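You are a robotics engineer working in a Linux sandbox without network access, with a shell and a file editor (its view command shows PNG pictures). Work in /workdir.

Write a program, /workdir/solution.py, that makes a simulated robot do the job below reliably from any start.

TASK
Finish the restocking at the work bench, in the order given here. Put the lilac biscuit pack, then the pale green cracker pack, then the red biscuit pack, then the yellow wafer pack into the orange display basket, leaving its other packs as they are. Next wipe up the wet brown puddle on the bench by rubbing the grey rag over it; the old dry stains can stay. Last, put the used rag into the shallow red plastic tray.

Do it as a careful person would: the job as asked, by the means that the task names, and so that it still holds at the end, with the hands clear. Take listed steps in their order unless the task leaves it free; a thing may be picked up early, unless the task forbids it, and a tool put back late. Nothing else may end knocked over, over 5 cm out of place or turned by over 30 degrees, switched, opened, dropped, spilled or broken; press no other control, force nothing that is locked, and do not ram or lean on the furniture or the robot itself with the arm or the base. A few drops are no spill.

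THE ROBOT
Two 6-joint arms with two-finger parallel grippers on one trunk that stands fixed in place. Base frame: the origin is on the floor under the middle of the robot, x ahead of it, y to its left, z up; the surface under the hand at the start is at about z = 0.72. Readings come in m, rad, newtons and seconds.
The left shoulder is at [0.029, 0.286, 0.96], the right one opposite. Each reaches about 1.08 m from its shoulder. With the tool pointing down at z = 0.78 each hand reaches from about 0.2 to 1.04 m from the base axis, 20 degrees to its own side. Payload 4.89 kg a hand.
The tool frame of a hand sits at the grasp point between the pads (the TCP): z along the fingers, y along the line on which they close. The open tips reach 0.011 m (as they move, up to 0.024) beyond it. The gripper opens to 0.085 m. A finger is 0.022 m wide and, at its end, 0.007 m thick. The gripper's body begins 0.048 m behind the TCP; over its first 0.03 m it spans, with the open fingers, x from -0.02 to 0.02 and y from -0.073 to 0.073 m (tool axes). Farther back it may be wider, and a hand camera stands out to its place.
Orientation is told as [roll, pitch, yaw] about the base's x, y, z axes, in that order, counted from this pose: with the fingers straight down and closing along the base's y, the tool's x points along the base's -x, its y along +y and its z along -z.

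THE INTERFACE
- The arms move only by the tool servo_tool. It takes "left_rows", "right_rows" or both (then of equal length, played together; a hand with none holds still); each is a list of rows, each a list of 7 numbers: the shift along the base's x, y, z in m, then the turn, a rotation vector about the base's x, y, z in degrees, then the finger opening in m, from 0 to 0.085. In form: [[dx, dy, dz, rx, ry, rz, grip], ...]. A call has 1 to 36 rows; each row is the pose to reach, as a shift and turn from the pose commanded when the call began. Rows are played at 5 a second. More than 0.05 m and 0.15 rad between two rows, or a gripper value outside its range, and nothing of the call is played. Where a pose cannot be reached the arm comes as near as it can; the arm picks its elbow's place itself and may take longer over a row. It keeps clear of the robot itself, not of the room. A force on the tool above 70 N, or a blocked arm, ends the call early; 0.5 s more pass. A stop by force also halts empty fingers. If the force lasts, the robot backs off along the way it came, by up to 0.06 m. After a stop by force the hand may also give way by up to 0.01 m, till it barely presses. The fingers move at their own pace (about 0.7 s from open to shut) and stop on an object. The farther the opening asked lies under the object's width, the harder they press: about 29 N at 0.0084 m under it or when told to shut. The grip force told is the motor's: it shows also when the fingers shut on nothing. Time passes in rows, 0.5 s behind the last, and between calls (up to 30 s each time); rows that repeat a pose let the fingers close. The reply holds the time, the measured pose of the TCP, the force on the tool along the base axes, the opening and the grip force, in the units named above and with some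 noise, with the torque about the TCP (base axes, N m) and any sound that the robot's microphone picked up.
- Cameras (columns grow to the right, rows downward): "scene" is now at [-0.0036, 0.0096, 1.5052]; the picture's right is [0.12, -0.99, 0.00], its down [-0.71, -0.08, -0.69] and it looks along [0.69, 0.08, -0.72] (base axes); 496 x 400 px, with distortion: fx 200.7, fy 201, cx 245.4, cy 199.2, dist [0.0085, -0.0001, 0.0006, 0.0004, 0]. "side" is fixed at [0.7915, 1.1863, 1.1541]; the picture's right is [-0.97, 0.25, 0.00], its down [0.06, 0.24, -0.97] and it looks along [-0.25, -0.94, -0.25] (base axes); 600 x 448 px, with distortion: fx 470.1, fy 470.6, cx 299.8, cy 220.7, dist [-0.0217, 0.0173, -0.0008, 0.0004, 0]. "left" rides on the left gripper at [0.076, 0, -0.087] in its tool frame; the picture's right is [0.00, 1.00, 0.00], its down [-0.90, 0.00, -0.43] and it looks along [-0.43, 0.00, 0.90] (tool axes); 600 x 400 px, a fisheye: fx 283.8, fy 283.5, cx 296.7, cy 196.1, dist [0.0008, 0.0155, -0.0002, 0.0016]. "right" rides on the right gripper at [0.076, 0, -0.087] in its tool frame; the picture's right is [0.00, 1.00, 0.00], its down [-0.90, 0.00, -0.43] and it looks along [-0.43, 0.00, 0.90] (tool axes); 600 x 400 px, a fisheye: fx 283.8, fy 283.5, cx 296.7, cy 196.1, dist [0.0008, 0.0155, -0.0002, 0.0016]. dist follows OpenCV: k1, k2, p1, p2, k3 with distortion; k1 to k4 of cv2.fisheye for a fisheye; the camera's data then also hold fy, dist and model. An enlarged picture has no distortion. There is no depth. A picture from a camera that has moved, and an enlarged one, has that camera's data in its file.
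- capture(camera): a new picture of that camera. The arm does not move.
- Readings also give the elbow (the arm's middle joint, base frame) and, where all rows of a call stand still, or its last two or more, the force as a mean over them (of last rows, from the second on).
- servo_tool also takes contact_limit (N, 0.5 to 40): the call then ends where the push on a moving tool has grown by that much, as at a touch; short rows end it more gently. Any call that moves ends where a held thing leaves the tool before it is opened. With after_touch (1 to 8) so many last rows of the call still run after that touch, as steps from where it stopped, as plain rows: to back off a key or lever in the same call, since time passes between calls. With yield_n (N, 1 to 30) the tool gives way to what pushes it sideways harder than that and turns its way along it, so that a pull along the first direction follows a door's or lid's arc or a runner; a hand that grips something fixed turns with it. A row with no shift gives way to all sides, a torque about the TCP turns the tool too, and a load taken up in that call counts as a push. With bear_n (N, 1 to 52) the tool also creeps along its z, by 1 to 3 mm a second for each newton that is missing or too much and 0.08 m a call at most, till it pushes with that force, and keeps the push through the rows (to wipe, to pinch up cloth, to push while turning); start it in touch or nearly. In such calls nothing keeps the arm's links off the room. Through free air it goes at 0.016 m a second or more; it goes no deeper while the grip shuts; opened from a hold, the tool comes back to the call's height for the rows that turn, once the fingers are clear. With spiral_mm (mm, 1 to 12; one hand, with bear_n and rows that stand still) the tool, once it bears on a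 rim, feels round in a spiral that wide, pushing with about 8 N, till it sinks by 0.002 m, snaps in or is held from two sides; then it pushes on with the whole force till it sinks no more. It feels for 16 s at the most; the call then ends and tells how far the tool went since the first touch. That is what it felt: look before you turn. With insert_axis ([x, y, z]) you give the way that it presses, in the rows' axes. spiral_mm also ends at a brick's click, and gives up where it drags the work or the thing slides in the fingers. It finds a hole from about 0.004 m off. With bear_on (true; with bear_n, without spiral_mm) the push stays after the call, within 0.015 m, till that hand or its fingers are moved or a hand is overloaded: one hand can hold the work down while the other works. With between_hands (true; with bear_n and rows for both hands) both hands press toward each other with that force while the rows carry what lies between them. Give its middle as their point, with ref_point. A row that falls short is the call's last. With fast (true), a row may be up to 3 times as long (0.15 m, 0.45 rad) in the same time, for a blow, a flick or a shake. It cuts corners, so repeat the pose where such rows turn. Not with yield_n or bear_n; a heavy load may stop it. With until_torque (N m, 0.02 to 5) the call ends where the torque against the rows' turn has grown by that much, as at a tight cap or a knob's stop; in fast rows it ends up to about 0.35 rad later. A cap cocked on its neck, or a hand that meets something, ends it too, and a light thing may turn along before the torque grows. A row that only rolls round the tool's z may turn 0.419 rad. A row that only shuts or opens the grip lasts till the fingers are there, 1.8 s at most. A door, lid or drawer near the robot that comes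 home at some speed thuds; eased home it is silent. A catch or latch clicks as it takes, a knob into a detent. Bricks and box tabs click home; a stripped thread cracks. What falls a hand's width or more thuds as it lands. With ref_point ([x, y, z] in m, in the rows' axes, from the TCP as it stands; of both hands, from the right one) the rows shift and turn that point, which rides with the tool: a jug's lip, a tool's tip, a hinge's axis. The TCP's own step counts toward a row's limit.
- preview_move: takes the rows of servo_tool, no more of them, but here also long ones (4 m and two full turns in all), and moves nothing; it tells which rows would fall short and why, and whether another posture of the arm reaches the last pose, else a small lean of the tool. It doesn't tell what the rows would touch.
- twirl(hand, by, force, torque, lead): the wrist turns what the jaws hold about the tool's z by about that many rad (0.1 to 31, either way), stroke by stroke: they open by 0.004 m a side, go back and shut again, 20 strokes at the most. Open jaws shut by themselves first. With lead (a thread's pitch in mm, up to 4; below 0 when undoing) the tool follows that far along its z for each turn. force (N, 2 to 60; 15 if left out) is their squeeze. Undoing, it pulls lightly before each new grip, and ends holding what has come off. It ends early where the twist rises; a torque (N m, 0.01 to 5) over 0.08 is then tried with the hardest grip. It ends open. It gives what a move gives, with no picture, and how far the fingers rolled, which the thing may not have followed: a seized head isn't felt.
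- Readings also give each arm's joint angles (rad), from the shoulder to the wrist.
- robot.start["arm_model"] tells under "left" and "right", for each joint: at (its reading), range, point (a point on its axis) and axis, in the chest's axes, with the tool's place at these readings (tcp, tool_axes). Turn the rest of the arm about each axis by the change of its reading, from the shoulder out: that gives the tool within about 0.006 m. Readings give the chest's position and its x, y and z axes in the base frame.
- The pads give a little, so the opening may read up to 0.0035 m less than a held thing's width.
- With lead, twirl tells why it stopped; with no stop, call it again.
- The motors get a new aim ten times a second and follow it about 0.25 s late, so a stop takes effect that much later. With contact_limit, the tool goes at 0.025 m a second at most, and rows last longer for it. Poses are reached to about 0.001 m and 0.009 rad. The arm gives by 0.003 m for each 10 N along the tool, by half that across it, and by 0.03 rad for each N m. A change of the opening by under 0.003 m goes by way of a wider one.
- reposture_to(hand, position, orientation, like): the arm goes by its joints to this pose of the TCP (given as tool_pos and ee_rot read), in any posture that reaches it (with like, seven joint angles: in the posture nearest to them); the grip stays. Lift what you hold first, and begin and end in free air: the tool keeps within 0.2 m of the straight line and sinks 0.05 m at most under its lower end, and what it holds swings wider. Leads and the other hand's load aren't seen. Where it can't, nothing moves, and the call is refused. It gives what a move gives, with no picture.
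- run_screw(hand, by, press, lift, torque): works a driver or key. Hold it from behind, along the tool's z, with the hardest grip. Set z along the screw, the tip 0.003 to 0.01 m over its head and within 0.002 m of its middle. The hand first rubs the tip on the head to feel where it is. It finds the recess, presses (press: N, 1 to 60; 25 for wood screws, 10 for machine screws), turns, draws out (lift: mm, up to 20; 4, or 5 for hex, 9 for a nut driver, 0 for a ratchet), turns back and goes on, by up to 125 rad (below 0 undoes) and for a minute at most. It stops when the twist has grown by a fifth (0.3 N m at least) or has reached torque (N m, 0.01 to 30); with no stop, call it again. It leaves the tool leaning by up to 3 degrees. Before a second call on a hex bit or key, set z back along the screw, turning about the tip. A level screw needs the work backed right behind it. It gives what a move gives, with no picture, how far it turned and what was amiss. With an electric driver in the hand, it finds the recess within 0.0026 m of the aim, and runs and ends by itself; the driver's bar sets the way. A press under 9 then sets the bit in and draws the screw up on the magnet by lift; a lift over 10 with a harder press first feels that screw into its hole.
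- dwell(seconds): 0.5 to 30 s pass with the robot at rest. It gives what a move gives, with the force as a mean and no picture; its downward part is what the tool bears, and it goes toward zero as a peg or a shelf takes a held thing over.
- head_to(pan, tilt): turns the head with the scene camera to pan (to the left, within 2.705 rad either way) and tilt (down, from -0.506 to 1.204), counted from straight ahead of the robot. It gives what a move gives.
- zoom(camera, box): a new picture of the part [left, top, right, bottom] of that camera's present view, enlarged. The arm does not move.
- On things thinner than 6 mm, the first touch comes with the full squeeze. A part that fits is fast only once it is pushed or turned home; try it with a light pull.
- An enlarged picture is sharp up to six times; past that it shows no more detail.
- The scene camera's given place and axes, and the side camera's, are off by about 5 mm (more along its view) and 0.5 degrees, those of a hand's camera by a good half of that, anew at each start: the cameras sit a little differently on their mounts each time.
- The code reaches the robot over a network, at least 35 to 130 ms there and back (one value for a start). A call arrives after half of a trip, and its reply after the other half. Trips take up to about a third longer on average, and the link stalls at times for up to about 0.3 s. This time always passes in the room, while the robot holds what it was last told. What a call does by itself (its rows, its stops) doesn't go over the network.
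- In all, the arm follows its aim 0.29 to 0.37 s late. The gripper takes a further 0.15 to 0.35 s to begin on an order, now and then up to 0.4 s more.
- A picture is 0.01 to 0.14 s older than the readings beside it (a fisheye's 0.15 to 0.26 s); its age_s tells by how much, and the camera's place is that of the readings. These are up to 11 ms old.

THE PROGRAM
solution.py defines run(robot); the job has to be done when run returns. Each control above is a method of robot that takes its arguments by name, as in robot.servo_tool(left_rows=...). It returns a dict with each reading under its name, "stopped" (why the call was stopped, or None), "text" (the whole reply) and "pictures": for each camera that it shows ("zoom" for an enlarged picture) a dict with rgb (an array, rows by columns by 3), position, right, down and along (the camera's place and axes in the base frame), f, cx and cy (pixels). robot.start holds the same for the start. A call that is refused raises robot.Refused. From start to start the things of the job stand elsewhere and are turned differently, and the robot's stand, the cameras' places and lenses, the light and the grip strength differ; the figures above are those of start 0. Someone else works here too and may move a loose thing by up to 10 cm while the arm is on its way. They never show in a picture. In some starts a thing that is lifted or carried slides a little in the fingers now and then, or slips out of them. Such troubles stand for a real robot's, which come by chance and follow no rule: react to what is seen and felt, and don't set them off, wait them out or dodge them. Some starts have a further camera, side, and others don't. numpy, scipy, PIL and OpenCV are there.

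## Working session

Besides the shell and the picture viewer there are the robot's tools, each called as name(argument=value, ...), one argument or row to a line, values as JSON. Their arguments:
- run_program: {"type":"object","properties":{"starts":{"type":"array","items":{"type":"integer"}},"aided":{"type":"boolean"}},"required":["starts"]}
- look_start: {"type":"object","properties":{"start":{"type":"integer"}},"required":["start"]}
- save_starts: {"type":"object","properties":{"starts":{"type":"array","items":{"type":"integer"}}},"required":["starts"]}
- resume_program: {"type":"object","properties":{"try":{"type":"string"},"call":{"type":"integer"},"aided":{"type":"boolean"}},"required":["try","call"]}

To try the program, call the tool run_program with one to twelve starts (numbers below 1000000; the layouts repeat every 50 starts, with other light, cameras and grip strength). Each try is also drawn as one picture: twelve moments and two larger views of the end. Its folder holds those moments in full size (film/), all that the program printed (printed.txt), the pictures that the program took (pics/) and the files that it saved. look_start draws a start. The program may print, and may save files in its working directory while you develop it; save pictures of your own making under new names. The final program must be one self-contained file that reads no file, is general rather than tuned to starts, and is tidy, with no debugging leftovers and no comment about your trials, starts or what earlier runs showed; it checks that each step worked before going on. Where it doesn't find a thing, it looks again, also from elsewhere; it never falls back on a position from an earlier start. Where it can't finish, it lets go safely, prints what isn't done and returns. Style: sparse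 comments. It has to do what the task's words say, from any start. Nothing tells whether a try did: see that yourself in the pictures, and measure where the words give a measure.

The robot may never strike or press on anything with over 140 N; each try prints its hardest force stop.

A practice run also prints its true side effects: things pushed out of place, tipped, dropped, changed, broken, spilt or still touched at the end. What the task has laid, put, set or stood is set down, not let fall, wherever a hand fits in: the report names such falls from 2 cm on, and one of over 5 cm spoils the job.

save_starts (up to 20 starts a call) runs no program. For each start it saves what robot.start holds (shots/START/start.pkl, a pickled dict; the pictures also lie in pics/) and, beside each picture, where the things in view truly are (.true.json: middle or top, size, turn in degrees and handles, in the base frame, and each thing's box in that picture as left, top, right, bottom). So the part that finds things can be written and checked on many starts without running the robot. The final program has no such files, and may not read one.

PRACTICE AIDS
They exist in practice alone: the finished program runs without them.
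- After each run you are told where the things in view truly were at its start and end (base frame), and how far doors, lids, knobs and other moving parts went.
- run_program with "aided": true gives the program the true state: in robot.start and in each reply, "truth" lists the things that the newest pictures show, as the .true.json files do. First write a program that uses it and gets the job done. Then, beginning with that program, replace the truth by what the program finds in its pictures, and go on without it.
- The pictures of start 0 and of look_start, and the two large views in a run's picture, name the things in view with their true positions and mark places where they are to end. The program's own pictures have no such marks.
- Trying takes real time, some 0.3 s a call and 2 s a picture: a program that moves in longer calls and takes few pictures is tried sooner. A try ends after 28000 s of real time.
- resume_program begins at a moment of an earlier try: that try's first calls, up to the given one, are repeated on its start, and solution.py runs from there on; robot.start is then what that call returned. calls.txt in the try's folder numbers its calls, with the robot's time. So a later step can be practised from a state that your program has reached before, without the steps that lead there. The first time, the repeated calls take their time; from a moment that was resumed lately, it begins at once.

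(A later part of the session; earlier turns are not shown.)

```bash
cd /workdir; cat dev/p3_job.py
```

```text
# ---------------------------------------------------------------- moving and looking

class Unfinished(Exception):
    """A step of the job could not be done."""


class Lost(Exception):
    """What the hand held is no longer in it."""


class Body:
    """Motion to absolute poses, and pictures as views."""

    def __init__(self, robot):
        self.robot = robot
        self.readings = dict(robot.start)
        self.grips = dict.fromkeys(SIDE, OPEN)
        self.least_width = dict.fromkeys(SIDE, 0.0)
        self.mounts = {hand: [] for hand in SIDE}

    def tcp(self, hand):
        return np.array(self.readings[hand + "_tool_pos"])

    def rpy(self, hand):
        return np.array(self.readings[hand + "_ee_rot"])

    def width(self, hand):
        return self.readings[hand + "_gripper_width"]

    def play(self, hand, shifts, **options):
        """One servo call; tells whether it ran to its end."""
        rows = [[*map(float, shift), self.grips[hand]] for shift in shifts]
        self.readings.update(self.robot.servo_tool(**{hand + "_rows": rows}, **options))
        if self.width(hand) < self.least_width[hand] != 0:
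            raise Lost
        return not self.readings["stopped"]

    def grip(self, hand, opening):
        self.grips[hand], self.least_width[hand] = float(opening), 0.0
        self.play(hand, np.zeros((2, 6)))
        return self.width(hand)

    def hold(self, hand, least_width):
        """From now on, fingers that close to less than this have lost their load."""
        self.least_width[hand] = least_width

    def shifts(self, hand, points, rpys):
        turns = Rotation.from_euler("xyz", rpys) * Rotation.from_euler("xyz", self.rpy(hand)).inv()
        return np.hstack([points - self.tcp(hand), turns.as_rotvec(degrees=True)])

    def reaches(self, hand, point, rpy):
        row = [*map(float, self.shifts(hand, point, rpy)), self.grips[hand]]
        return "fall short" not in self.robot.preview_move(**{hand + "_rows": [row]})["text"]

    def move(self, hand, point, rpy=None, pace=0.04):
        """Ease the wrist along a line, turning the way that its last joint allows."""
        points = np.array([self.tcp(hand), point], float)
        rpys = np.array([self.rpy(hand), self.rpy(hand) if rpy is None else rpy], float)
        arm = posture(hand, points, tool_axes(rpys))
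        rpys[:, 2] = arm.heading + arm.roll + wrap(rpys[:, 2] - arm.heading - arm.roll)

        def path(parts):
            turned = rpys[0] + parts[:, None] * (rpys[1] - rpys[0])
            wrists = arm.wrist[0] + parts[:, None] * (arm.wrist[1] - arm.wrist[0])
            return wrists + HAND_LENGTH * tool_axes(turned)[..., 2], turned

        speed = 20 * np.linalg.norm(np.diff(path(np.linspace(0, 1, 21))[0], axis=0), axis=1).max()
        steps = max(speed / pace, np.abs(rpys[1] - rpys[0]).sum() / 0.135, 1)
        legs = int(np.ceil(steps / 20))
        parts = np.cumsum(np.convolve(np.ones(int(np.ceil(steps / legs))), np.ones(4)))
        parts = np.append(parts, parts[-1]) / parts[-1]
        return all(self.play(hand, self.shifts(hand, *path((leg + parts) / legs))) for leg in range(legs))

    def go(self, hand, point, rpy=None, pace=0.04):
        if not self.move(hand, point, rpy, pace):
            self.play(hand, np.zeros((4, 6)))
            if not self.move(hand, point, rpy, pace / 2):
                raise Unfinished(f"the {hand} arm was stopped: {self.readings['stopped']}")

    def rise(self, hand, z, pace=0.04):
        if self.tcp(hand)[2] < z - 0.005:
            self.go(hand, at_height(self.tcp(hand), z), pace=pace)

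    def feel(self, hand, point, force):
        """Creep toward a point; tells whether something was touched on the way."""
        way = point - self.tcp(hand)
        steps = int(np.clip(np.linalg.norm(way) / 0.004, 2, 36))
        shifts = np.linspace(0, 1, steps + 1)[1:, None] * np.append(way, [0, 0, 0])
        return not self.play(hand, shifts, contact_limit=force)

    def view(self, camera, picture):
        view = View(dict(picture), robot_spheres(self.readings))
        if camera in SIDE:
            axes, mounts = tool_axes(self.rpy(camera)), self.mounts[camera]
            if self.width(camera) > OPEN - 0.002 and len(mounts) < 7:
                offset, fit = mount_error(view, self.tcp(camera), axes, self.width(camera))
                if fit > 0.55:
                    mounts.append(offset)
            if mounts:
                view.picture["position"] = picture["position"] + axes @ np.median(mounts, 0)
        return view

    def look(self, camera):
        return self.view(camera, self.robot.capture(camera=camera)["pictures"][camera])

    def look_from_head(self, point, radius):
        """An enlarged picture of the surroundings of a point."""
        x, y, z = point - np.asarray(self.robot.start["pictures"]["scene"]["position"])
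        tilt = min(np.arctan2(-z, np.hypot(x, y)), 1.15)
        reply = self.robot.head_to(pan=float(np.arctan2(y, x)), tilt=float(tilt))
        self.readings.update(reply)
        picture = self.robot.capture(camera="scene")["pictures"]["scene"]
        size = np.array(picture["rgb"].shape[1::-1])
        half = size * np.clip(picture["f"] * radius / np.linalg.norm([x, y, z]) / size[1], 0.09, 0.45)
        middle = project(picture, point).clip(half, size - half)
        box = [int(v) for v in (*(middle - half), *(middle + half))]
        return self.view("scene", self.robot.zoom(camera="scene", box=box)["pictures"]["zoom"])


def other(hand):
    return "right" if hand == "left" else "left"


def nearer_hand(point):
    return "left" if point[1] > 0 else "right"


def within_reach(hand, point, rpy):
    """The point, shifted to or from the shoulder until the hand can be there."""
    point, axes = np.array(point, float), tool_axes(rpy)
    for _ in range(100):
        stretch = posture(hand, point, axes).stretch
        if 0.2 < stretch < 0.8:
            break
        point[:2] += np.sign(0.5 - stretch) * 0.005 * unit((point - shoulder(hand))[:2])
    return point


def easy_yaw(hand, point, yaw):
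    """Of two opposite yaws, the one nearer the middle of the wrist's range."""
    heading = posture(hand, at_height(point, BENCH_Z), tool_axes([0, 0, 0])).heading
    return heading + wrap(yaw - heading, np.pi)


# ---------------------------------------------------------------- the job

TRAVEL_Z = RIM_Z + 0.08
SURVEY_Z = BENCH_Z + 0.35
SURVEY_SPOTS = ((0.45, 0.25), (0.45, -0.3), (0.75, 0.35), (0.75, -0.35), (0.6, -0.01), (0.6, -0.6))
HOVER = 0.055
RUB_FORCE = 8


class Job:
    def __init__(self, robot):
        self.body, self.scene = Body(robot), Scene()
        self.tray = self.rag = self.puddle = None
        self.todo = [f"put the {kind.name} into the basket" for kind in PACKS]
        self.todo += ["wipe up the puddle", "put the rag into the tray"]

    def run(self):
        self.survey()
        for kind in PACKS:
            self.restock(kind)
            self.todo.pop(0)
        for step in (self.wipe, self.stow_rag):
            step()
            self.todo.pop(0)

    def park(self, hand):
        body = self.body
        spot = np.array([0.47, 0.56 * SIDE[hand], SURVEY_Z])
        if np.linalg.norm(body.tcp(hand) - spot) > 0.03:
            body.rise(hand, TRAVEL_Z - 0.02)
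            body.go(hand, spot, [0, 0, 0])

    def travel(self, hand, point, rpy):
        """Go to a pose by way of a height that clears everything on the bench."""
        body = self.body
        self.park(other(hand))
        far = np.linalg.norm((point - body.tcp(hand))[:2]) > 0.04
        if far or abs(wrap(rpy[2] - body.rpy(hand)[2])) > 0.3:
            body.rise(hand, TRAVEL_Z - 0.02)
            if point[2] < TRAVEL_Z - 0.03:
                body.go(hand, within_reach(hand, at_height(point, TRAVEL_Z), rpy), rpy)
        body.go(hand, point, rpy)

    def look_at(self, hand, point, z=SURVEY_Z):
        rpy = [0, 0.15, 0.5 * easy_yaw(hand, point, 0)]
        self.travel(hand, within_reach(hand, at_height(point, z), rpy), rpy)
        return self.body.look(hand)

    def more_views(self, near=None):
        """Views from one place after another, for finding something; both hands must be empty."""
        if near is not None:
            yield self.look_at(nearer_hand(near), near, TRAVEL_Z + 0.04)
        for hand in SIDE:
            self.park(hand)
        yield self.body.look_from_head(np.array([0.58, 0.0, BENCH_Z]), 0.6)
        for spot in SURVEY_SPOTS:
            yield self.look_at(nearer_hand(spot), spot)

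    def search(self, name, finder, near=None):
        for view in self.more_views(near):
            found = finder(view)
            if found is not None:
                return found
        raise Unfinished(f"the {name} was not found")

    def on_bench(self, view, kind, least=0.55):
        return find_rectangle(view, kind, least, self.scene.in_basket)

    # -- first look

    def survey(self):
        body, scene = self.body, self.scene
        pictures = body.robot.start["pictures"]
        views = [body.view(camera, pictures[camera]) for camera in (*SIDE, "scene") if camera in pictures]
        for hand in SIDE:
            self.park(hand)
        views[2:] = [body.look("right"), body.look_from_head(np.array([0.68, 0.0, BENCH_Z]), 0.55)]
        scene.basket = find_basket(views)
        if scene.basket is None:
            scene.basket = self.search("basket", lambda view: find_basket([view, views[-1]]))
        self.map_basket()

        def first(finder):
            return next((found for found in map(finder, views) if found is not None), None)

        packs = {kind: first(lambda view: self.on_bench(view, kind, 0.75)) for kind in PACKS}
        scene.packs = {kind: pose for kind, pose in packs.items() if pose is not None}
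        self.tray = first(lambda view: find_rectangle(view, TRAY, 0.7))
        self.puddle, self.rag = first(find_puddle), first(find_rag)
        bare = np.any([view.bare for view in views], 0)
        basket = (np.abs(to_local(scene.basket, WORKSPACE.xy)) < [0.25, 0.21]).all(-1)
        clutter = np.any([find_clutter(view) for view in views], 0) & ~bare & ~basket
        scene.clutter = WORKSPACE.distance(WORKSPACE.opened(clutter, 0.02))

    def map_basket(self):
        """Fit the basket from above and see where its own packs stand."""
        body, scene = self.body, self.scene
        stock, known = np.ones(BASKET_FLOOR.shape, bool), np.zeros(BASKET_FLOOR.shape, bool)
        middle = (np.abs(BASKET_FLOOR.xy) < [0.15, 0.11]).all(-1)
        first = nearer_hand(scene.basket)
        for hand, turn in ((first, 2.8), (first, 1.6), (other(first), 2.8)):
            heading = posture(hand, at_height(scene.basket, RIM_Z), tool_axes([0, 0, 0])).heading
            rpy = [0, 0.2, heading - SIDE[hand] * turn]
            self.travel(hand, within_reach(hand, at_height(scene.basket, RIM_Z + 0.16), rpy), rpy)
            view = body.look(hand)
            if self.track_basket(view):
                found, seen = find_stock(view, scene.basket)
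                stock, known = stock & found, known | seen
                if known[middle].mean() > 0.97:
                    break
        if known[middle].mean() < 0.7:
            raise Unfinished("the inside of the basket could not be seen")
        scene.stock = BASKET_FLOOR.distance(stock) - 0.003

    def track_basket(self, view):
        pose, fit = refine_basket(view, self.scene.basket)
        if fit < 0.7:
            rough = find_basket([view])
            starts = [self.scene.basket + np.pi * UP] + ([] if rough is None else [rough])
            better = max((refine_basket(view, start) for start in starts), key=lambda found: found[1])
            pose, fit = better if better[1] > fit + 0.1 else (pose, fit)
        if fit > 0.55:
            self.scene.basket = pose
        return fit > 0.55

    # -- packs

    def restock(self, kind):
        body, scene = self.body, self.scene
        for _ in range(8):
            if kind not in scene.packs and not self.locate(kind):
                return
            plan = max((scene.plan(hand, kind) for hand in SIDE), key=lambda p: p.score)
            try:
                if plan.score < -0.012:
                    self.shift_pack(kind)
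                    continue
                grip = self.pick(plan.hand, kind, plan.grip)
                if grip is not None and self.lay(kind, plan, grip):
                    return
            except Lost:
                for hand in SIDE:
                    if body.grips[hand] == 0:
                        body.grip(hand, kind.width)
                        self.leave(hand)
        raise Unfinished(f"the {kind.name} could not be brought into the basket")

    def leave(self, hand):
        """Withdraw upward, staying within reach."""
        body = self.body
        if body.tcp(hand)[2] < TRAVEL_Z - 0.03:
            body.go(hand, within_reach(hand, at_height(body.tcp(hand), TRAVEL_Z), body.rpy(hand)))

    def locate(self, kind):
        """Find a pack anew; tells whether it is on the bench rather than in the basket."""
        scene = self.scene
        for count, view in enumerate(self.more_views()):
            pose = self.on_bench(view, kind, 0.55 if count == 0 else 0.4)
            if pose is not None:
                scene.packs[kind] = pose
                return True
            if count in (0, 2):
                hand = nearer_hand(scene.basket) if count == 0 else other(nearer_hand(scene.basket))
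                rpy = [0, -0.2, -0.4 * SIDE[hand]]
                self.travel(hand, within_reach(hand, at_height(scene.basket, RIM_Z + 0.14), rpy), rpy)
                if self.note_laid(self.body.look(hand), kind):
                    return False
        if kind in scene.laid:
            return False
        raise Unfinished(f"the {kind.name} was not found")

    def note_laid(self, view, kind):
        """Tells whether a pack shows in the basket, and notes where."""
        scene = self.scene
        self.track_basket(view)
        top = scene.laid[kind][1] if kind in scene.laid else FLOOR_Z + 0.02
        spot = find_in_basket(view, kind, scene.basket, top)
        if spot is not None:
            scene.laid[kind] = spot, top
        return spot is not None

    def pick(self, hand, kind, grip):
        """Take a pack from the bench; gives the grip as it came out, or None to plan again."""
        body, scene = self.body, self.scene
        for _ in range(3):
            options = sorted(scene.pick_options(hand, kind, grip), key=lambda o: (
                -round(float(o[0][0]), 3), abs(wrap(o[1][2] - body.rpy(hand)[2]))))
            usable = (pose for margin, pose in options if margin[0] > 0 and self.can_pick(hand, kind, grip, pose))
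            aim = next(usable, None)
            if aim is None:
                return None
            pose = self.sight(hand, kind, aim)
            if pose is None:
                return None
            if np.linalg.norm((pose - aim)[:2]) < 0.02 and abs(pose[2] - aim[2]) < 0.15:
                break
        else:
            return None

        tcp, rotation = bench_pose(kind, grip, pose)
        body.grips[hand] = approach_opening(kind)
        body.go(hand, tcp + 0.02 * UP, rotation.as_euler("xyz"))
        touched = body.feel(hand, tcp, 4)
        seen = self.sight(hand, kind, pose)
        off = None if seen is None else to_local(seen, pose + body.tcp(hand) - tcp)
        if off is None or touched and body.tcp(hand)[2] > tcp[2] + 0.002 or (np.abs(off) > 0.008).any():
            body.rise(hand, tcp[2] + HOVER)
            return None
        if abs(body.grip(hand, 0) - kind.width) > 0.006:
            body.grip(hand, OPEN)
            body.rise(hand, tcp[2] + HOVER)
            return None
        body.hold(hand, kind.width - 0.012)
        del scene.packs[kind]
        return Grip(grip.lean, grip.shift + off[0])

    def can_pick(self, hand, kind, grip, pose):
        """Hover over a pack, and tell whether the arm can go on down to it."""
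        tcp, rotation = bench_pose(kind, grip, pose)
        self.body.grips[hand] = OPEN
        self.travel(hand, tcp + HOVER * UP, rotation.as_euler("xyz"))
        return self.body.reaches(hand, tcp, rotation.as_euler("xyz"))

    def sight(self, hand, kind, expected):
        """Update a pack's pose from the hand's camera, keeping to the expected end of it."""
        pose = self.on_bench(self.body.look(hand), kind, 0.45)
        if pose is None:
            del self.scene.packs[kind]
            return None
        pose[2] = expected[2] + wrap(pose[2] - expected[2], np.pi)
        self.scene.packs[kind] = pose
        return pose

    def shift_pack(self, kind):
        raise Unfinished("shift")

    def lay(self, kind, plan, grip):
        """Carry a held pack to the basket and set it down; tells whether it was then seen there."""
        body, scene, hand = self.body, self.scene, plan.hand
        body.rise(hand, body.tcp(hand)[2] + 0.02, pace=0.01)
        planned_for = scene.basket
        for attempt in range(5):
            self.travel(hand, plan.entry, plan.rpy)
            view = body.look(hand)
            self.track_basket(view)
            grip = grip_in_hand(view, kind, grip, body.tcp(hand), body.rpy(hand))
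            moved = np.linalg.norm((scene.basket - planned_for) * [1, 1, 0.1])
            if moved > 0.006 or abs(grip.shift - plan.grip.shift) > 0.006 or scene.blocked:
                plan, planned_for = scene.plan(hand, kind, grip), scene.basket
                if plan.clearance < 0:
                    break
                self.travel(hand, plan.entry, plan.rpy)
                if moved > 0.03:
                    continue
            if self.lower(hand, plan):
                body.grip(hand, kind.width + RELEASE_GAP)
                scene.laid[kind] = plan.spot, plan.top
                scene.blocked.clear()
                body.go(hand, plan.entry, pace=0.025)
                return self.note_laid(body.look(hand), kind)
            scene.blocked.append(plan.spot)
            body.go(hand, plan.entry, pace=0.025)
        raise Unfinished(f"no room was found for the {kind.name}")

    def lower(self, hand, plan):
        """Go down into the basket until the pack rests; tells whether that is low enough."""
        body = self.body
        for _ in range(3):
            before = body.tcp(hand)[2]
            body.feel(hand, plan.place - 0.008 * UP, 2.5)
            height = body.tcp(hand)[2] - plan.place[2]
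            if height < 0.008 or before - body.tcp(hand)[2] < 0.003:
                break
        return height < 0.016

    # -- rag

    def take_rag(self, hand):
        body = self.body
        for attempt in range(6):
            near = None if self.rag is None else self.rag[1]
            self.rag = self.search("rag", lambda view: find_rag(view, self.tray), near)
            pinch = self.rag[1]
            rpy = [0, 0, easy_yaw(hand, pinch, attempt * 0.8)]
            body.grips[hand] = OPEN
            self.travel(hand, at_height(pinch, BENCH_Z + 0.14), rpy)
            again = find_rag(body.look(hand), self.tray)
            if again is None or np.linalg.norm((again[1] - pinch)[:2]) > 0.035:
                self.rag = again
                continue
            body.go(hand, at_height(pinch, BENCH_Z + 0.07))
            body.feel(hand, at_height(pinch, BENCH_Z + 0.025), 6)
            body.grips[hand] = 0.0
            body.play(hand, np.outer([0, 0, 0.3, 0.6, 1, 1, 1], [0, 0, 0.005, 0, 0, 0]))
            if body.width(hand) > 0.005:
                body.hold(hand, 0.0012)
                return
            body.grip(hand, OPEN)
        raise Unfinished("the rag could not be picked up")

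    def with_rag(self, hand, action):
        """Do something with the rag in hand, picking it up again whenever it is lost."""
        for _ in range(5):
            try:
                if not self.body.least_width[hand]:
                    self.take_rag(hand)
                return action()
            except Lost:
                self.rag = None, self.body.tcp(hand)
                self.body.grip(hand, OPEN)
        raise Unfinished("the rag keeps slipping out of the hand")

    def wipe(self):
        body, hand = self.body, "left"
        near = None if self.puddle is None else self.puddle.mean(0)
        wet = self.puddle = self.search("puddle", find_puddle, near)
        patch = Grid(wet.mean(0), np.ptp(wet, axis=0) / 2 + 0.09, 0.0015)
        puddle = np.zeros(patch.shape, bool)
        puddle[tuple(((wet - patch.origin) / patch.cell).round().astype(int).T)] = True
        from_puddle = patch.distance(puddle)
        middle = at_height(wet.mean(0), BENCH_Z)
        self.park(hand)
        tint, _ = brown_tint(body.look_from_head(middle, 0.17), patch)
        stains = patch.grown(patch.large((tint > 0.018) & (from_puddle > 0.025), 3e-5), 0.015)
        watched = (from_puddle < 0.06) & ~stains

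        for _ in range(4):
            self.with_rag(hand, lambda: self.rub(hand, wet))
            tint, seen = brown_tint(body.look_from_head(middle, 0.17), patch)
            film = patch.large((tint > 0.022) & seen & watched, 3e-5) | puddle & ~seen
            if not film.any():
                return
            wet = patch.xy[film]
        if patch.area(film) > 0.05 * patch.area(from_puddle < 0.002):
            raise Unfinished("a wet film still shows where the puddle was")

    def rub(self, hand, wet):
        """Rub to and fro over wet points, keeping off the tray, then lift the rag out of the view."""
        body = self.body
        self.leave(hand)
        middle = wet.mean(0)
        self.see_tray(at_height(middle, BENCH_Z))
        away = np.array([0.0, -SIDE[hand]])
        if self.tray is not None:
            away = tray_push(self.tray, middle[None])[1][0]
        frame = np.array([*middle, np.arctan2(away[1], away[0]) - np.pi / 2])
        local = to_local(frame, wet)
        low, high = local.min(0) - [0.025, 0.008], local.max(0) + [0.025, 0.008]
        lanes = np.linspace(high[1], low[1], int((high[1] - low[1]) / 0.018) + 2)
        lanes = np.append(lanes, (lanes[:0:-1] + lanes[-2::-1]) / 2)
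        stroke = np.linspace(low[0], high[0], int((high[0] - low[0]) / 0.02) + 2)
        path = to_world(frame, [(x, y) for i, y in enumerate([*lanes, high[1]]) for x in stroke[::(-1) ** i]])
        if self.tray is not None:
            gap, outward = tray_push(self.tray, path)
            path += np.clip(0.04 - gap, 0, 0.04)[:, None] * outward

        self.travel(hand, at_height(path[0], TRAVEL_Z), [0, 0, easy_yaw(hand, middle, frame[2])])
        body.go(hand, at_height(path[0], BENCH_Z + 0.065), pace=0.025)
        body.feel(hand, at_height(path[0], BENCH_Z + 0.02), 5)
        for part in np.array_split(path, len(path) // 34 + 1):
            shifts = np.pad(part - body.tcp(hand)[:2], ((1, 1), (0, 4)))
            shifts[-1] = shifts[-2]
            if not body.play(hand, shifts, bear_n=RUB_FORCE):
                break
        body.rise(hand, TRAVEL_Z, pace=0.03)
        body.go(hand, at_height(self.puddle.mean(0) + [0.08, 0.25 * SIDE[hand]], TRAVEL_Z))

    def see_tray(self, fallback):
        spot = fallback if self.tray is None else at_height(self.tray, BENCH_Z)
        pose = find_rectangle(self.body.look_from_head(spot, 0.3), TRAY, 0.55)
        if pose is not None:
            self.tray = pose

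    def stow_rag(self):
        body, hand = self.body, "left"
        aim_off = np.zeros(2)
        for _ in range(4):
            self.with_rag(hand, lambda: self.lay_rag(hand, aim_off))
            view = body.look(hand)
            tray = find_rectangle(view, TRAY, 0.5)
            self.tray = self.tray if tray is None else tray
            self.rag = find_rag(view, self.tray) or self.search(
                "rag", lambda other_view: find_rag(other_view, self.tray), self.tray)
            inside = (outline_distance(TRAY, self.tray, self.rag[0]) < 0).mean()
            if inside > 0.93:
                return
        if inside < 0.75:
            raise Unfinished("the rag hangs out of the tray")

    def lay_rag(self, hand, aim_off):
        body = self.body
        self.leave(hand)
        for _ in range(4):
            if self.tray is None:
                self.see_tray(at_height(body.tcp(hand), BENCH_Z))
            aim = self.tray
            if aim is not None:
                self.travel(hand, at_height(aim, TRAVEL_Z), [0, 0, easy_yaw(hand, aim, aim[2])])
            self.tray = find_rectangle(body.look(hand), TRAY, 0.45)
            if aim is not None and self.tray is not None and np.linalg.norm((self.tray - aim)[:2]) < 0.03:
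                break
        else:
            raise Unfinished("the tray was not found")
        body.go(hand, at_height(self.tray, BENCH_Z + 0.19), [0, 0, easy_yaw(hand, self.tray, self.tray[2])])
        body.go(hand, at_height(self.tray, BENCH_Z + 0.075), pace=0.015)
        body.feel(hand, at_height(self.tray, BENCH_Z + 0.033), 3)
        body.grip(hand, min(OPEN, body.width(hand) + 0.04))
        body.rise(hand, BENCH_Z + 0.13, pace=0.015)
        body.grips[hand] = OPEN
        body.rise(hand, TRAVEL_Z + 0.03)

    def let_go(self):
        pass


def run(robot):
    job = Job(robot)
    try:
        job.run()
    except (Unfinished, robot.Refused) as problem:
        print(f"Stopped: {problem}. Not done: {'; '.join(job.todo)}.")
        job.let_go()
```

run_program(
  starts=[0,1],
)

```text
start 0: the program ran to its end; ended at 211 s after 85 calls; force stops 0; side effects: none; picture: runs/008_start0/film.png
truly, at the start (base frame, m): tea biscuit pack middle [0.72, -0.229, 0.725], turned 114.0 degrees; orange display basket top [1.01, 0.018, 0.726], turned 90.0 degrees; cracker pack middle [0.362, -0.273, 0.725], turned -16.0 degrees; cream biscuit pack middle [0.515, -0.06, 0.727], turned -120.0 degrees; wafer pack middle [0.568, -0.36, 0.725], turned 23.0 degrees; dust rag middle [0.726, 0.387, 0.733], its own corners [[0.728, 0.364, 0.723], [0.596, 0.392, 0.723], [0.79, 0.519, 0.724], [0.815, 0.286, 0.725]], 62% lying open; red tray top [0.436, 0.462, 0.724], turned 37.0 degrees
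truly, at the end (base frame, m): tea biscuit pack middle [0.979, 0.038, 0.731], turned 125.0 degrees; orange display basket top [1.01, 0.018, 0.726], turned 90.0 degrees; cracker pack middle [0.963, 0.016, 0.742], turned 113.0 degrees; cream biscuit pack middle [1.049, 0.111, 0.732], turned 178.0 degrees; wafer pack middle [0.568, -0.36, 0.725], turned 23.0 degrees; dust rag middle [0.726, 0.387, 0.733], its own corners [[0.728, 0.364, 0.723], [0.596, 0.392, 0.723], [0.79, 0.519, 0.724], [0.815, 0.286, 0.725]], 62% lying open; red tray top [0.436, 0.462, 0.724], turned 37.0 degrees; sponge middle [0.42, -0.72, 0.736]; cake bar middle [0.889, 0.151, 0.752], turned 90.0 degrees; cake bar middle [0.909, 0.152, 0.752], turned 90.0 degrees; crisp bag middle [0.725, -0.59, 0.745], turned 94.0 degrees; cake bar middle [0.928, 0.151, 0.752], turned 90.0 degrees; cake bar middle [0.948, 0.154, 0.752], turned 90.0 degrees; cake bar middle [0.65, -0.75, 0.733], turned 96.0 degrees; cardboard tray middle [0.726, -0.665, 0.759], turned 90.0 degrees
Stopped: shift. Not done: put the red biscuit pack into the basket; put the yellow wafer pack into the basket; wipe up the puddle; put the rag into the tray.

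start 1: the program ran to its end; ended at 384 s after 166 calls; force stops 0; side effects: rag is still touched; picture: runs/008_start1/film.png
truly, at the start (base frame, m): tea biscuit pack middle [0.64, -0.043, 0.725], turned -68.0 degrees; orange display basket top [0.91, -0.032, 0.726], turned 90.0 degrees; cracker pack middle [0.298, -0.107, 0.725], turned -47.0 degrees; cream biscuit pack middle [0.452, -0.256, 0.727], turned -169.0 degrees; wafer pack middle [0.503, -0.436, 0.725], turned -10.0 degrees; dust rag middle [0.626, 0.337, 0.733], its own corners [[0.628, 0.314, 0.723], [0.496, 0.342, 0.723], [0.69, 0.469, 0.724], [0.715, 0.236, 0.725]], 62% lying open; red tray top [0.312, 0.311, 0.724], turned 123.0 degrees; sandwich biscuit pack middle [0.804, -0.141, 0.753], turned 88.0 degrees; sandwich biscuit pack middle [0.819, -0.138, 0.753], turned 88.0 degrees; sandwich biscuit pack middle [0.835, -0.14, 0.753], turned 88.0 degrees; sandwich biscuit pack middle [0.85, -0.142, 0.753], turned 88.0 degrees; sandwich biscuit pack middle [0.866, -0.141, 0.753], turned 88.0 degrees; crisp bag middle [0.895, -0.309, 0.741], turned 91.0 degrees; sandwich biscuit pack middle [0.882, -0.145, 0.753], turned 89.0 degrees; sandwich biscuit pack middle [0.897, -0.144, 0.753], turned 89.0 degrees; sandwich biscuit pack middle [0.913, -0.14, 0.753], turned 89.0 degrees
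truly, at the end (base frame, m): tea biscuit pack middle [0.978, 0.039, 0.731], turned -1.0 degrees; orange display basket top [0.91, -0.032, 0.726], turned 90.0 degrees; cracker pack middle [0.96, 0.082, 0.738], turned -1.0 degrees; cream biscuit pack middle [0.896, -0.008, 0.732], turned 157.0 degrees; wafer pack middle [0.889, -0.006, 0.743], turned -9.0 degrees; dust rag middle [0.325, 0.313, 0.91], its own corners [[0.33, 0.302, 0.885], [0.296, 0.358, 0.856], [0.334, 0.306, 0.815], [0.317, 0.255, 0.827]], 17% lying open; red tray top [0.312, 0.311, 0.724], turned 123.0 degrees; plastic tray middle [0.312, 0.311, 0.734], turned 123.0 degrees; crisp bag middle [0.625, -0.64, 0.745], turned 94.0 degrees; cardboard tray middle [0.626, -0.715, 0.759], turned 90.0 degrees; cake bar middle [0.55, -0.8, 0.733], turned 96.0 degrees; sponge middle [0.32, -0.77, 0.736]
Stopped: the tray was not found. Not done: put the rag into the tray.
```

```bash
cd /workdir; cat runs/008_start0/log.txt | cut -c1-230
```

```text
   0.0 mount_error (V-1,[0.533 0.174 1.131],arr(3, 3),0.0853) -> ([0.000 -0.000 0.001],0.7472)
   0.0 mount_error (V-1,[0.633 -0.312 1.132],arr(3, 3),0.0852) -> ([-0.001 -0.001 0.001],0.5823)
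   3.8   play left 14  [0.472 0.560 1.070] [0.000 0.000 0.000] err2 F [-1.3, 0.5, 0.2] w 0.0853 0.1
   7.0   play right 12  [0.470 -0.560 1.070] [0.000 0.000 0.000] err1 F [0.0, 0.7, -0.2] w 0.0852 0.0
   7.0 mount_error (V-1,[0.470 -0.560 1.070],arr(3, 3),0.0852) -> ([0.000 -0.001 0.001],0.6858)
   8.4 find_basket ((V0,V1,V3,V4)) -> [1.001 0.008 1.545]
  15.7   play left 17  [0.647 0.334 1.056] [-0.003 0.101 -1.540] err2 F [0.2, 0.1, 1.0] w 0.0853 0.0
  19.9   play left 17  [0.877 0.063 1.044] [0.002 0.202 -3.082] err0 F [0.3, -0.4, -0.6] w 0.0853 0.1
  19.9 mount_error (V-1,[0.877 0.063 1.044],arr(3, 3),0.0853) -> ([-0.000 -0.001 0.001],0.7373)
  19.9 refine_basket (V5,[1.001 0.008 1.545]) -> ([1.011 0.017 1.570],0.8992)
  19.9 find_rectangle (V0,lilac,0.7500,.) -> [0.718 -0.226 1.997]
  19.9 find_rectangle (V0,green,0.7500,.) -> [0.361 -0.272 2.871]
  19.9 find_rectangle (V0,red,0.7500,.) -> [0.514 -0.060 1.048]
  19.9 find_rectangle (V0,yellow,0.7500,.) -> [0.566 -0.360 0.391]
  19.9 find_rectangle (V0,red,0.7000) -> [0.434 0.462 0.645]
  19.9 find_puddle (V0) -> arr(662, 2)
  19.9 find_rag (V0) -> (arr(3434, 2),[0.700 0.375 2.471])
  19.9 survey (.) -> None
  19.9 plan (.,left,lilac) -> Plan(left lean13 sh0 spot[0.026 0.039 0.394] rpy[-0.164 0.232 1.927] place[0.967 0.046 0.752] clr20 sc10)
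  19.9 plan (.,right,lilac) -> Plan(right lean26 sh14 spot[0.015 0.050 3.126] rpy[0.220 0.397 -1.492] place[0.956 0.012 0.757] clr15 sc0)
  28.1   play left 23  [0.716 -0.029 1.004] [-0.002 0.211 -0.543] err0 F [-0.1, 0.8, -0.2] w 0.0853 0.1
  33.5   play left 23  [0.717 -0.222 0.965] [0.002 0.232 1.995] err1 F [0.5, 0.0, -1.2] w 0.0853 0.0
  36.1   play left 9  [0.716 -0.223 0.795] [0.003 0.230 2.003] err1 F [-0.1, 0.3, -0.2] w 0.0853 0.1
  36.1 reaches (.,left,[0.716 -0.223 0.741],[0.000 0.231 1.997]) -> True
  36.1 mount_error (V-1,[0.716 -0.223 0.795],arr(3, 3),0.0853) -> ([0.000 -0.001 0.001],0.7841)
  36.1 find_rectangle (V6,lilac,0.4500,.) -> [0.721 -0.230 2.001]
  38.3   play left 5  [0.718 -0.226 0.761] [-0.004 0.232 2.002] err1 F [-0.3, 0.8, 1.0] w 0.0853 0.0
  40.1   play left 5 {'contact_limit': 4} [0.719 -0.227 0.741] [-0.004 0.232 2.002] err1 F [0.3, 0.2, 0.0] w 0.0853 0.3
  40.1 mount_error (V-1,[0.719 -0.227 0.741],arr(3, 3),0.0853) -> ([0.000 -0.001 0.001],0.5300)
  40.1 find_rectangle (V7,lilac,0.4500,.) -> [0.721 -0.230 2.001]
  42.8   play left 2  [0.719 -0.227 0.741] [-0.004 0.232 2.002] err0 F [0.1, -0.1, 0.7] w 0.0674 29.2
  42.8 grip (.,left,0) -> 0.0674
  42.8 pick (.,left,lilac,(0.2309,0.0001)) -> (0.2309,-0.0000)
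  45.0   play left 7  [0.720 -0.228 0.760] [-0.004 0.232 2.002] err1 F [0.3, 0.1, 0.6] w 0.0674 28.5
  47.5   play left 9  [0.720 -0.227 0.945] [-0.004 0.232 2.002] err1 F [0.2, 0.1, -0.3] w 0.0674 29.3
  50.9   play left 13  [0.927 0.061 0.948] [-0.164 0.229 1.920] err3 F [-1.2, 0.1, -1.2] w 0.0674 28.9
  50.9 refine_basket (V8,[1.011 0.017 1.570]) -> ([1.010 0.008 1.570],0.9729)
  50.9 grip_in_hand (V8,lilac,(0.2309,-0.0000),[0.927 0.061 0.948],[-0.164 0.229 1.920]) -> (0.2309,-0.0003)
  50.9 plan (.,left,lilac,(0.2309,-0.0003)) -> Plan(left lean13 sh-0 spot[0.030 0.028 0.600] rpy[-0.038 0.373 2.161] place[0.978 0.043 0.754] clr21 sc10)
  53.8   play left 8  [0.956 0.053 0.953] [-0.037 0.375 2.164] err2 F [0.5, 0.3, -0.5] w 0.0674 28.7
  62.9   play left 36 {'contact_limit': 2.5} [0.977 0.043 0.751] [-0.035 0.373 2.162] err6 F [-0.1, 1.3, 0.2] w 0.0674 28.3 stopped in row 36 (left hand): the force on the tool changed by as much as was asked; the commanded pose n
  62.9 lower (.,left,Plan(left lean13 sh-0 spot[0.030 0.028 0.600] rpy[-0.038 0.373 2.161] place[0.978 0.043 0.754] clr21 sc10)) -> True
  64.7   play left 2  [0.977 0.043 0.751] [-0.036 0.375 2.162] err0 F [0.3, 0.2, -0.4] w 0.0756 0.0
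  64.7 grip (.,left,0.0750) -> 0.0756
  68.1   play left 13  [0.956 0.052 0.952] [-0.036 0.375 2.162] err1 F [0.1, -0.2, -0.8] w 0.0756 0.0
  68.1 refine_basket (V9,[1.010 0.008 1.570]) -> ([1.010 0.018 1.577],0.9538)
  68.1 find_in_basket (V9,lilac,[1.010 0.018 1.577],0.7370) -> [0.020 0.030 0.571]
  68.1 lay (.,lilac,Plan(left lean13 sh0 spot[0.026 0.039 0.394] rpy[-0.164 0.232 1.927] place[0.967 0.046 0.752] clr20 sc10),(0.2309,-0.0000)) -> True
  68.1 plan (.,left,green) -> Plan(left lean-12 sh0 spot[0.025 0.047 -2.732] rpy[0.125 -0.237 -1.181] place[0.959 0.045 0.758] clr19 sc9)
  68.1 plan (.,right,green) -> Plan(right lean-17 sh0 spot[0.015 0.043 -0.013] rpy[-0.283 -0.378 1.646] place[0.961 0.026 0.763] clr16 sc4)
  75.1   play left 20  [0.699 -0.034 0.947] [-0.022 0.181 0.307] err1 F [-0.2, 0.0, -0.3] w 0.0854 0.1
  79.8   play left 20  [0.571 -0.154 0.950] [-0.012 -0.018 -1.552] err1 F [0.5, 1.1, 0.6] w 0.0854 0.1
  84.6   play left 20  [0.364 -0.271 0.964] [0.001 -0.208 2.866] err1 F [-0.2, -0.3, -0.2] w 0.0854 0.1
  87.3   play left 9  [0.365 -0.272 0.797] [0.000 -0.211 2.874] err2 F [0.6, 0.2, -0.6] w 0.0854 0.1
  87.3 reaches (.,left,[0.364 -0.273 0.740],[0.000 -0.210 2.871]) -> True
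  87.3 mount_error (V-1,[0.365 -0.272 0.797],arr(3, 3),0.0854) -> ([0.002 -0.001 -0.001],0.3504)
  87.3 find_rectangle (V10,green,0.4500,.) -> [0.363 -0.274 2.869]
  89.5   play left 5  [0.365 -0.276 0.760] [-0.002 -0.213 2.866] err1 F [0.0, 0.0, -0.3] w 0.0854 0.0
  91.0   play left 4 {'contact_limit': 4} [0.366 -0.275 0.740] [-0.002 -0.213 2.866] err1 F [0.7, 0.2, -0.4] w 0.0854 0.0
  91.0 mount_error (V-1,[0.366 -0.275 0.740],arr(3, 3),0.0854) -> ([0.001 -0.001 0.000],0.5051)
  91.0 find_rectangle (V11,green,0.4500,.) -> [0.363 -0.274 2.863]
  93.9   play left 2  [0.366 -0.275 0.740] [-0.002 -0.213 2.866] err0 F [0.4, -0.2, -0.3] w 0.0677 29.2
  93.9 grip (.,left,0) -> 0.0677
  93.9 pick (.,left,green,(-0.2102,0.0004)) -> (-0.2102,0.0002)
  96.0   play left 7  [0.366 -0.274 0.760] [-0.002 -0.213 2.866] err1 F [-0.2, 0.2, -0.3] w 0.0677 28.5
  98.6   play left 9  [0.365 -0.274 0.944] [-0.002 -0.213 2.866] err1 F [0.2, 0.1, -0.8] w 0.0677 29.1
 104.2   play left 24  [0.938 0.054 0.950] [0.126 -0.236 -1.183] err1 F [-0.5, 0.6, -0.3] w 0.0677 29.0
 104.2 refine_basket (V12,[1.010 0.018 1.577]) -> ([1.010 -0.004 1.570],0.9044)
 104.2 grip_in_hand (V12,green,(-0.2102,0.0002),[0.938 0.054 0.950],[0.126 -0.236 -1.183]) -> (-0.2102,0.0059)
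 104.2 plan (.,left,green,(-0.2102,0.0059)) -> Plan(left lean-12 sh6 spot[0.026 0.048 -2.764] rpy[0.141 -0.269 -1.223] place[0.959 0.019 0.759] clr18 sc9)
 106.7   play left 5  [0.933 0.031 0.951] [0.136 -0.263 -1.217] err1 F [-0.2, 0.2, -0.4] w 0.0677 28.3
 113.9   play left 36 {'contact_limit': 2.5} [0.955 0.021 0.800] [0.136 -0.263 -1.217] err49 F [0.9, 0.9, -0.1] w 0.0677 28.5 stopped in row 29 (left hand): the force on the tool changed by as much as was asked; the commanded pose
 117.1   play left 12 {'contact_limit': 2.5} [0.958 0.020 0.759] [0.136 -0.262 -1.217] err8 F [-0.4, -0.4, 0.1] w 0.0677 28.6 stopped in row 12 (left hand): the force on the tool changed by as much as was asked; the commanded pose
 117.1 lower (.,left,Plan(left lean-12 sh6 spot[0.026 0.048 -2.764] rpy[0.141 -0.269 -1.223] place[0.959 0.019 0.759] clr18 sc9)) -> True
 118.6   play left 2  [0.958 0.020 0.759] [0.136 -0.262 -1.217] err0 F [0.4, -0.2, 1.7] w 0.0756 0.2
 118.6 grip (.,left,0.0750) -> 0.0756
 121.8   play left 12  [0.933 0.031 0.950] [0.140 -0.265 -1.216] err2 F [0.0, -0.5, -0.3] w 0.0756 0.1
 121.8 refine_basket (V13,[1.010 -0.004 1.570]) -> ([1.010 0.015 1.579],0.8718)
 121.8 find_in_basket (V13,green,[1.010 0.015 1.579],0.7480) -> None
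 121.8 lay (.,green,Plan(left lean-12 sh0 spot[0.025 0.047 -2.732] rpy[0.125 -0.237 -1.181] place[0.959 0.045 0.758] clr19 sc9),(-0.2102,0.0002)) -> False
 127.4   play left 23  [0.471 0.560 1.070] [0.000 -0.003 -0.003] err1 F [-0.2, 0.1, 0.5] w 0.0756 0.0
 128.5 find_rectangle (V14,green,0.5500,.) -> None
 133.8   play left 21  [0.889 0.066 1.024] [0.002 -0.199 -0.396] err1 F [-0.4, -0.6, 0.2] w 0.0756 0.1
 133.8 refine_basket (V15,[1.010 0.015 1.579]) -> ([1.009 0.017 1.574],0.9750)
 133.8 find_in_basket (V15,green,[1.009 0.017 1.574],0.7480) -> [0.009 0.060 0.381]
 133.8 locate (.,green) -> False
 133.8 plan (.,left,red) -> Plan(left lean-19 sh-29 spot[0.093 -0.037 -1.600] rpy[-0.165 -0.322 0.028] place[1.010 0.116 0.756] clr17 sc5)
 133.8 plan (.,right,red) -> Plan(right lean21 sh7 spot[0.033 0.054 2.287] rpy[-0.007 0.366 -2.425] place[0.945 0.041 0.773] clr16 sc2)
 140.2   play left 17  [0.497 -0.091 0.964] [-0.005 -0.340 1.045] err1 F [-0.7, -0.8, 0.3] w 0.0854 0.1
 142.8   play left 9  [0.495 -0.091 0.799] [-0.001 -0.340 1.045] err1 F [-0.4, -0.1, 0.6] w 0.0854 0.0
 142.8 reaches (.,left,[0.496 -0.091 0.744],[0.000 -0.339 1.048]) -> True
 142.8 mount_error (V-1,[0.495 -0.091 0.799],arr(3, 3),0.0854) -> ([-0.000 -0.001 0.001],0.7994)
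 142.8 find_rectangle (V16,red,0.4500,.) -> [0.513 -0.063 1.043]
 145.1   play left 5  [0.495 -0.094 0.763] [0.000 -0.340 1.045] err1 F [-0.1, -1.2, 0.7] w 0.0771 0.0
 146.7   play left 4 {'contact_limit': 4} [0.496 -0.093 0.745] [-0.001 -0.340 1.045] err2 F [0.4, 0.4, 0.1] w 0.0771 0.0
 146.7 find_rectangle (V17,red,0.4500,.) -> [0.513 -0.064 1.034]
 149.4   play left 2  [0.496 -0.093 0.746] [0.004 -0.339 1.044] err0 F [0.6, -0.4, -0.1] w 0.0549 28.3
 149.4 grip (.,left,0) -> 0.0549
 149.4 pick (.,left,red,(-0.3392,-0.0291)) -> (-0.3392,-0.0268)
 151.6   play left 7  [0.497 -0.093 0.765] [0.004 -0.339 1.044] err1 F [-1.5, -0.4, -0.5] w 0.0549 28.7
 154.2   play left 9  [0.496 -0.094 0.945] [0.004 -0.339 1.044] err1 F [0.2, 0.1, -0.7] w 0.0549 29.2
 158.9   play left 20  [0.974 0.128 0.953] [-0.166 -0.319 0.031] err1 F [0.1, 0.4, -0.1] w 0.0549 28.7
 158.9 refine_basket (V18,[1.009 0.017 1.574]) -> ([1.028 0.044 1.580],0.0910)
 158.9 find_basket ((V18)) -> None
 158.9 refine_basket (V18,[1.009 0.017 4.716]) -> ([1.051 0.045 4.754],0.0824)
 158.9 grip_in_hand (V18,red,(-0.3392,-0.0268),[0.974 0.128 0.953],[-0.166 -0.319 0.031]) -> (-0.3392,-0.0268)
 169.3   play left 36 {'contact_limit': 2.5} [1.010 0.115 0.754] [-0.164 -0.324 0.030] err6 F [0.0, -0.3, 0.6] w 0.0558 28.3 stopped in row 36 (left hand): the force on the tool changed by as much as was asked; the commanded pose 
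 169.3 lower (.,left,Plan(left lean-19 sh-29 spot[0.093 -0.037 -1.600] rpy[-0.165 -0.322 0.028] place[1.010 0.116 0.756] clr17 sc5)) -> True
 171.1   play left 2  [1.010 0.115 0.754] [-0.164 -0.316 0.030] err0 F [0.0, -0.1, 0.1] w 0.0623 0.1
 171.1 grip (.,left,0.0620) -> 0.0623
 174.5   play left 13  [0.974 0.128 0.952] [-0.164 -0.316 0.030] err2 F [0.2, 0.3, -0.4] w 0.0623 0.0
 174.5 refine_basket (V19,[1.009 0.017 1.574]) -> ([0.988 0.043 1.600],0.2930)
 174.5 find_basket ((V19)) -> None
 174.5 refine_basket (V19,[1.009 0.017 4.716]) -> ([1.051 0.045 4.746],0.1841)
 174.5 find_in_basket (V19,red,[1.009 0.017 1.574],0.7390) -> None
 174.5 lay (.,red,Plan(left lean-19 sh-29 spot[0.093 -0.037 -1.600] rpy[-0.165 -0.322 0.028] place[1.010 0.116 0.756] clr17 sc5),(-0.3392,-0.0268)) -> False
 180.4   play left 21  [0.469 0.560 1.072] [-0.003 -0.003 0.002] err2 F [0.0, -1.0, -0.3] w 0.0623 0.1
 181.5 find_rectangle (V20,red,0.5500,.) -> None
 186.7   play left 21  [0.891 0.069 1.023] [0.000 -0.203 -0.401] err2 F [-0.9, -0.2, -0.5] w 0.0623 0.1
 186.7 refine_basket (V21,[1.009 0.017 1.574]) -> ([1.009 0.018 1.575],0.9769)
 186.7 find_in_basket (V21,red,[1.009 0.018 1.575],0.7390) -> None
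 191.2   play left 17  [0.450 0.249 1.070] [0.002 0.150 -0.002] err1 F [0.7, 0.0, -0.9] w 0.0623 0.2
 191.2 find_rectangle (V22,red,0.4000,.) -> None
 194.6   play left 12  [0.469 0.558 1.071] [0.002 0.005 -0.003] err2 F [-1.0, 0.0, 0.5] w 0.0623 0.0
 197.5   play right 11  [0.450 -0.299 1.071] [0.002 0.147 0.000] err1 F [1.5, -0.3, 0.7] w 0.0852 0.0
 197.5 mount_error (V-1,[0.450 -0.299 1.071],arr(3, 3),0.0852) -> ([0.001 -0.001 0.001],0.7771)
 197.5 find_rectangle (V23,red,0.4000,.) -> None
 202.0   play right 17  [0.881 -0.042 1.024] [-0.002 -0.195 0.400] err1 F [-0.4, 0.7, -0.4] w 0.0852 0.1
 202.0 mount_error (V-1,[0.881 -0.042 1.024],arr(3, 3),0.0852) -> ([0.001 -0.001 0.001],0.5533)
 202.0 refine_basket (V24,[1.009 0.018 1.575]) -> ([1.009 0.016 1.571],0.9553)
 202.0 find_in_basket (V24,red,[1.009 0.016 1.571],0.7390) -> None
 207.4   play right 21  [0.470 -0.560 1.069] [0.000 -0.007 0.004] err1 F [0.2, -0.1, 1.1] w 0.0852 0.1
 210.7   play left 13  [0.750 0.352 1.069] [-0.002 0.142 0.004] err3 F [-0.4, 0.9, 0.1] w 0.0623 0.1
 210.7 find_rectangle (V25,red,0.4000,.) -> [0.524 0.500 1.724]
 210.7 locate (.,red) -> True
 210.7 plan (.,left,red) -> Plan(left lean-24 sh-34 spot[0.084 -0.037 -1.635] rpy[0.007 -0.422 -0.067] place[1.004 0.102 0.764] clr16 sc-100)
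 210.7 plan (.,right,red) -> Plan(right lean28 sh34 spot[0.053 0.030 2.277] rpy[-0.002 0.388 -2.436] place[0.949 0.043 0.774] clr18 sc-246)
 210.7 shift_pack (.,red) RAISED Unfinished('shift')
 210.7 let_go (.) -> None
 210.7 cpu 19.865941647 todo ['put the red biscuit pack into the basket', 'put the yellow wafer pack into the basket', 'wipe up the puddle', 'put the rag into the tray']
```

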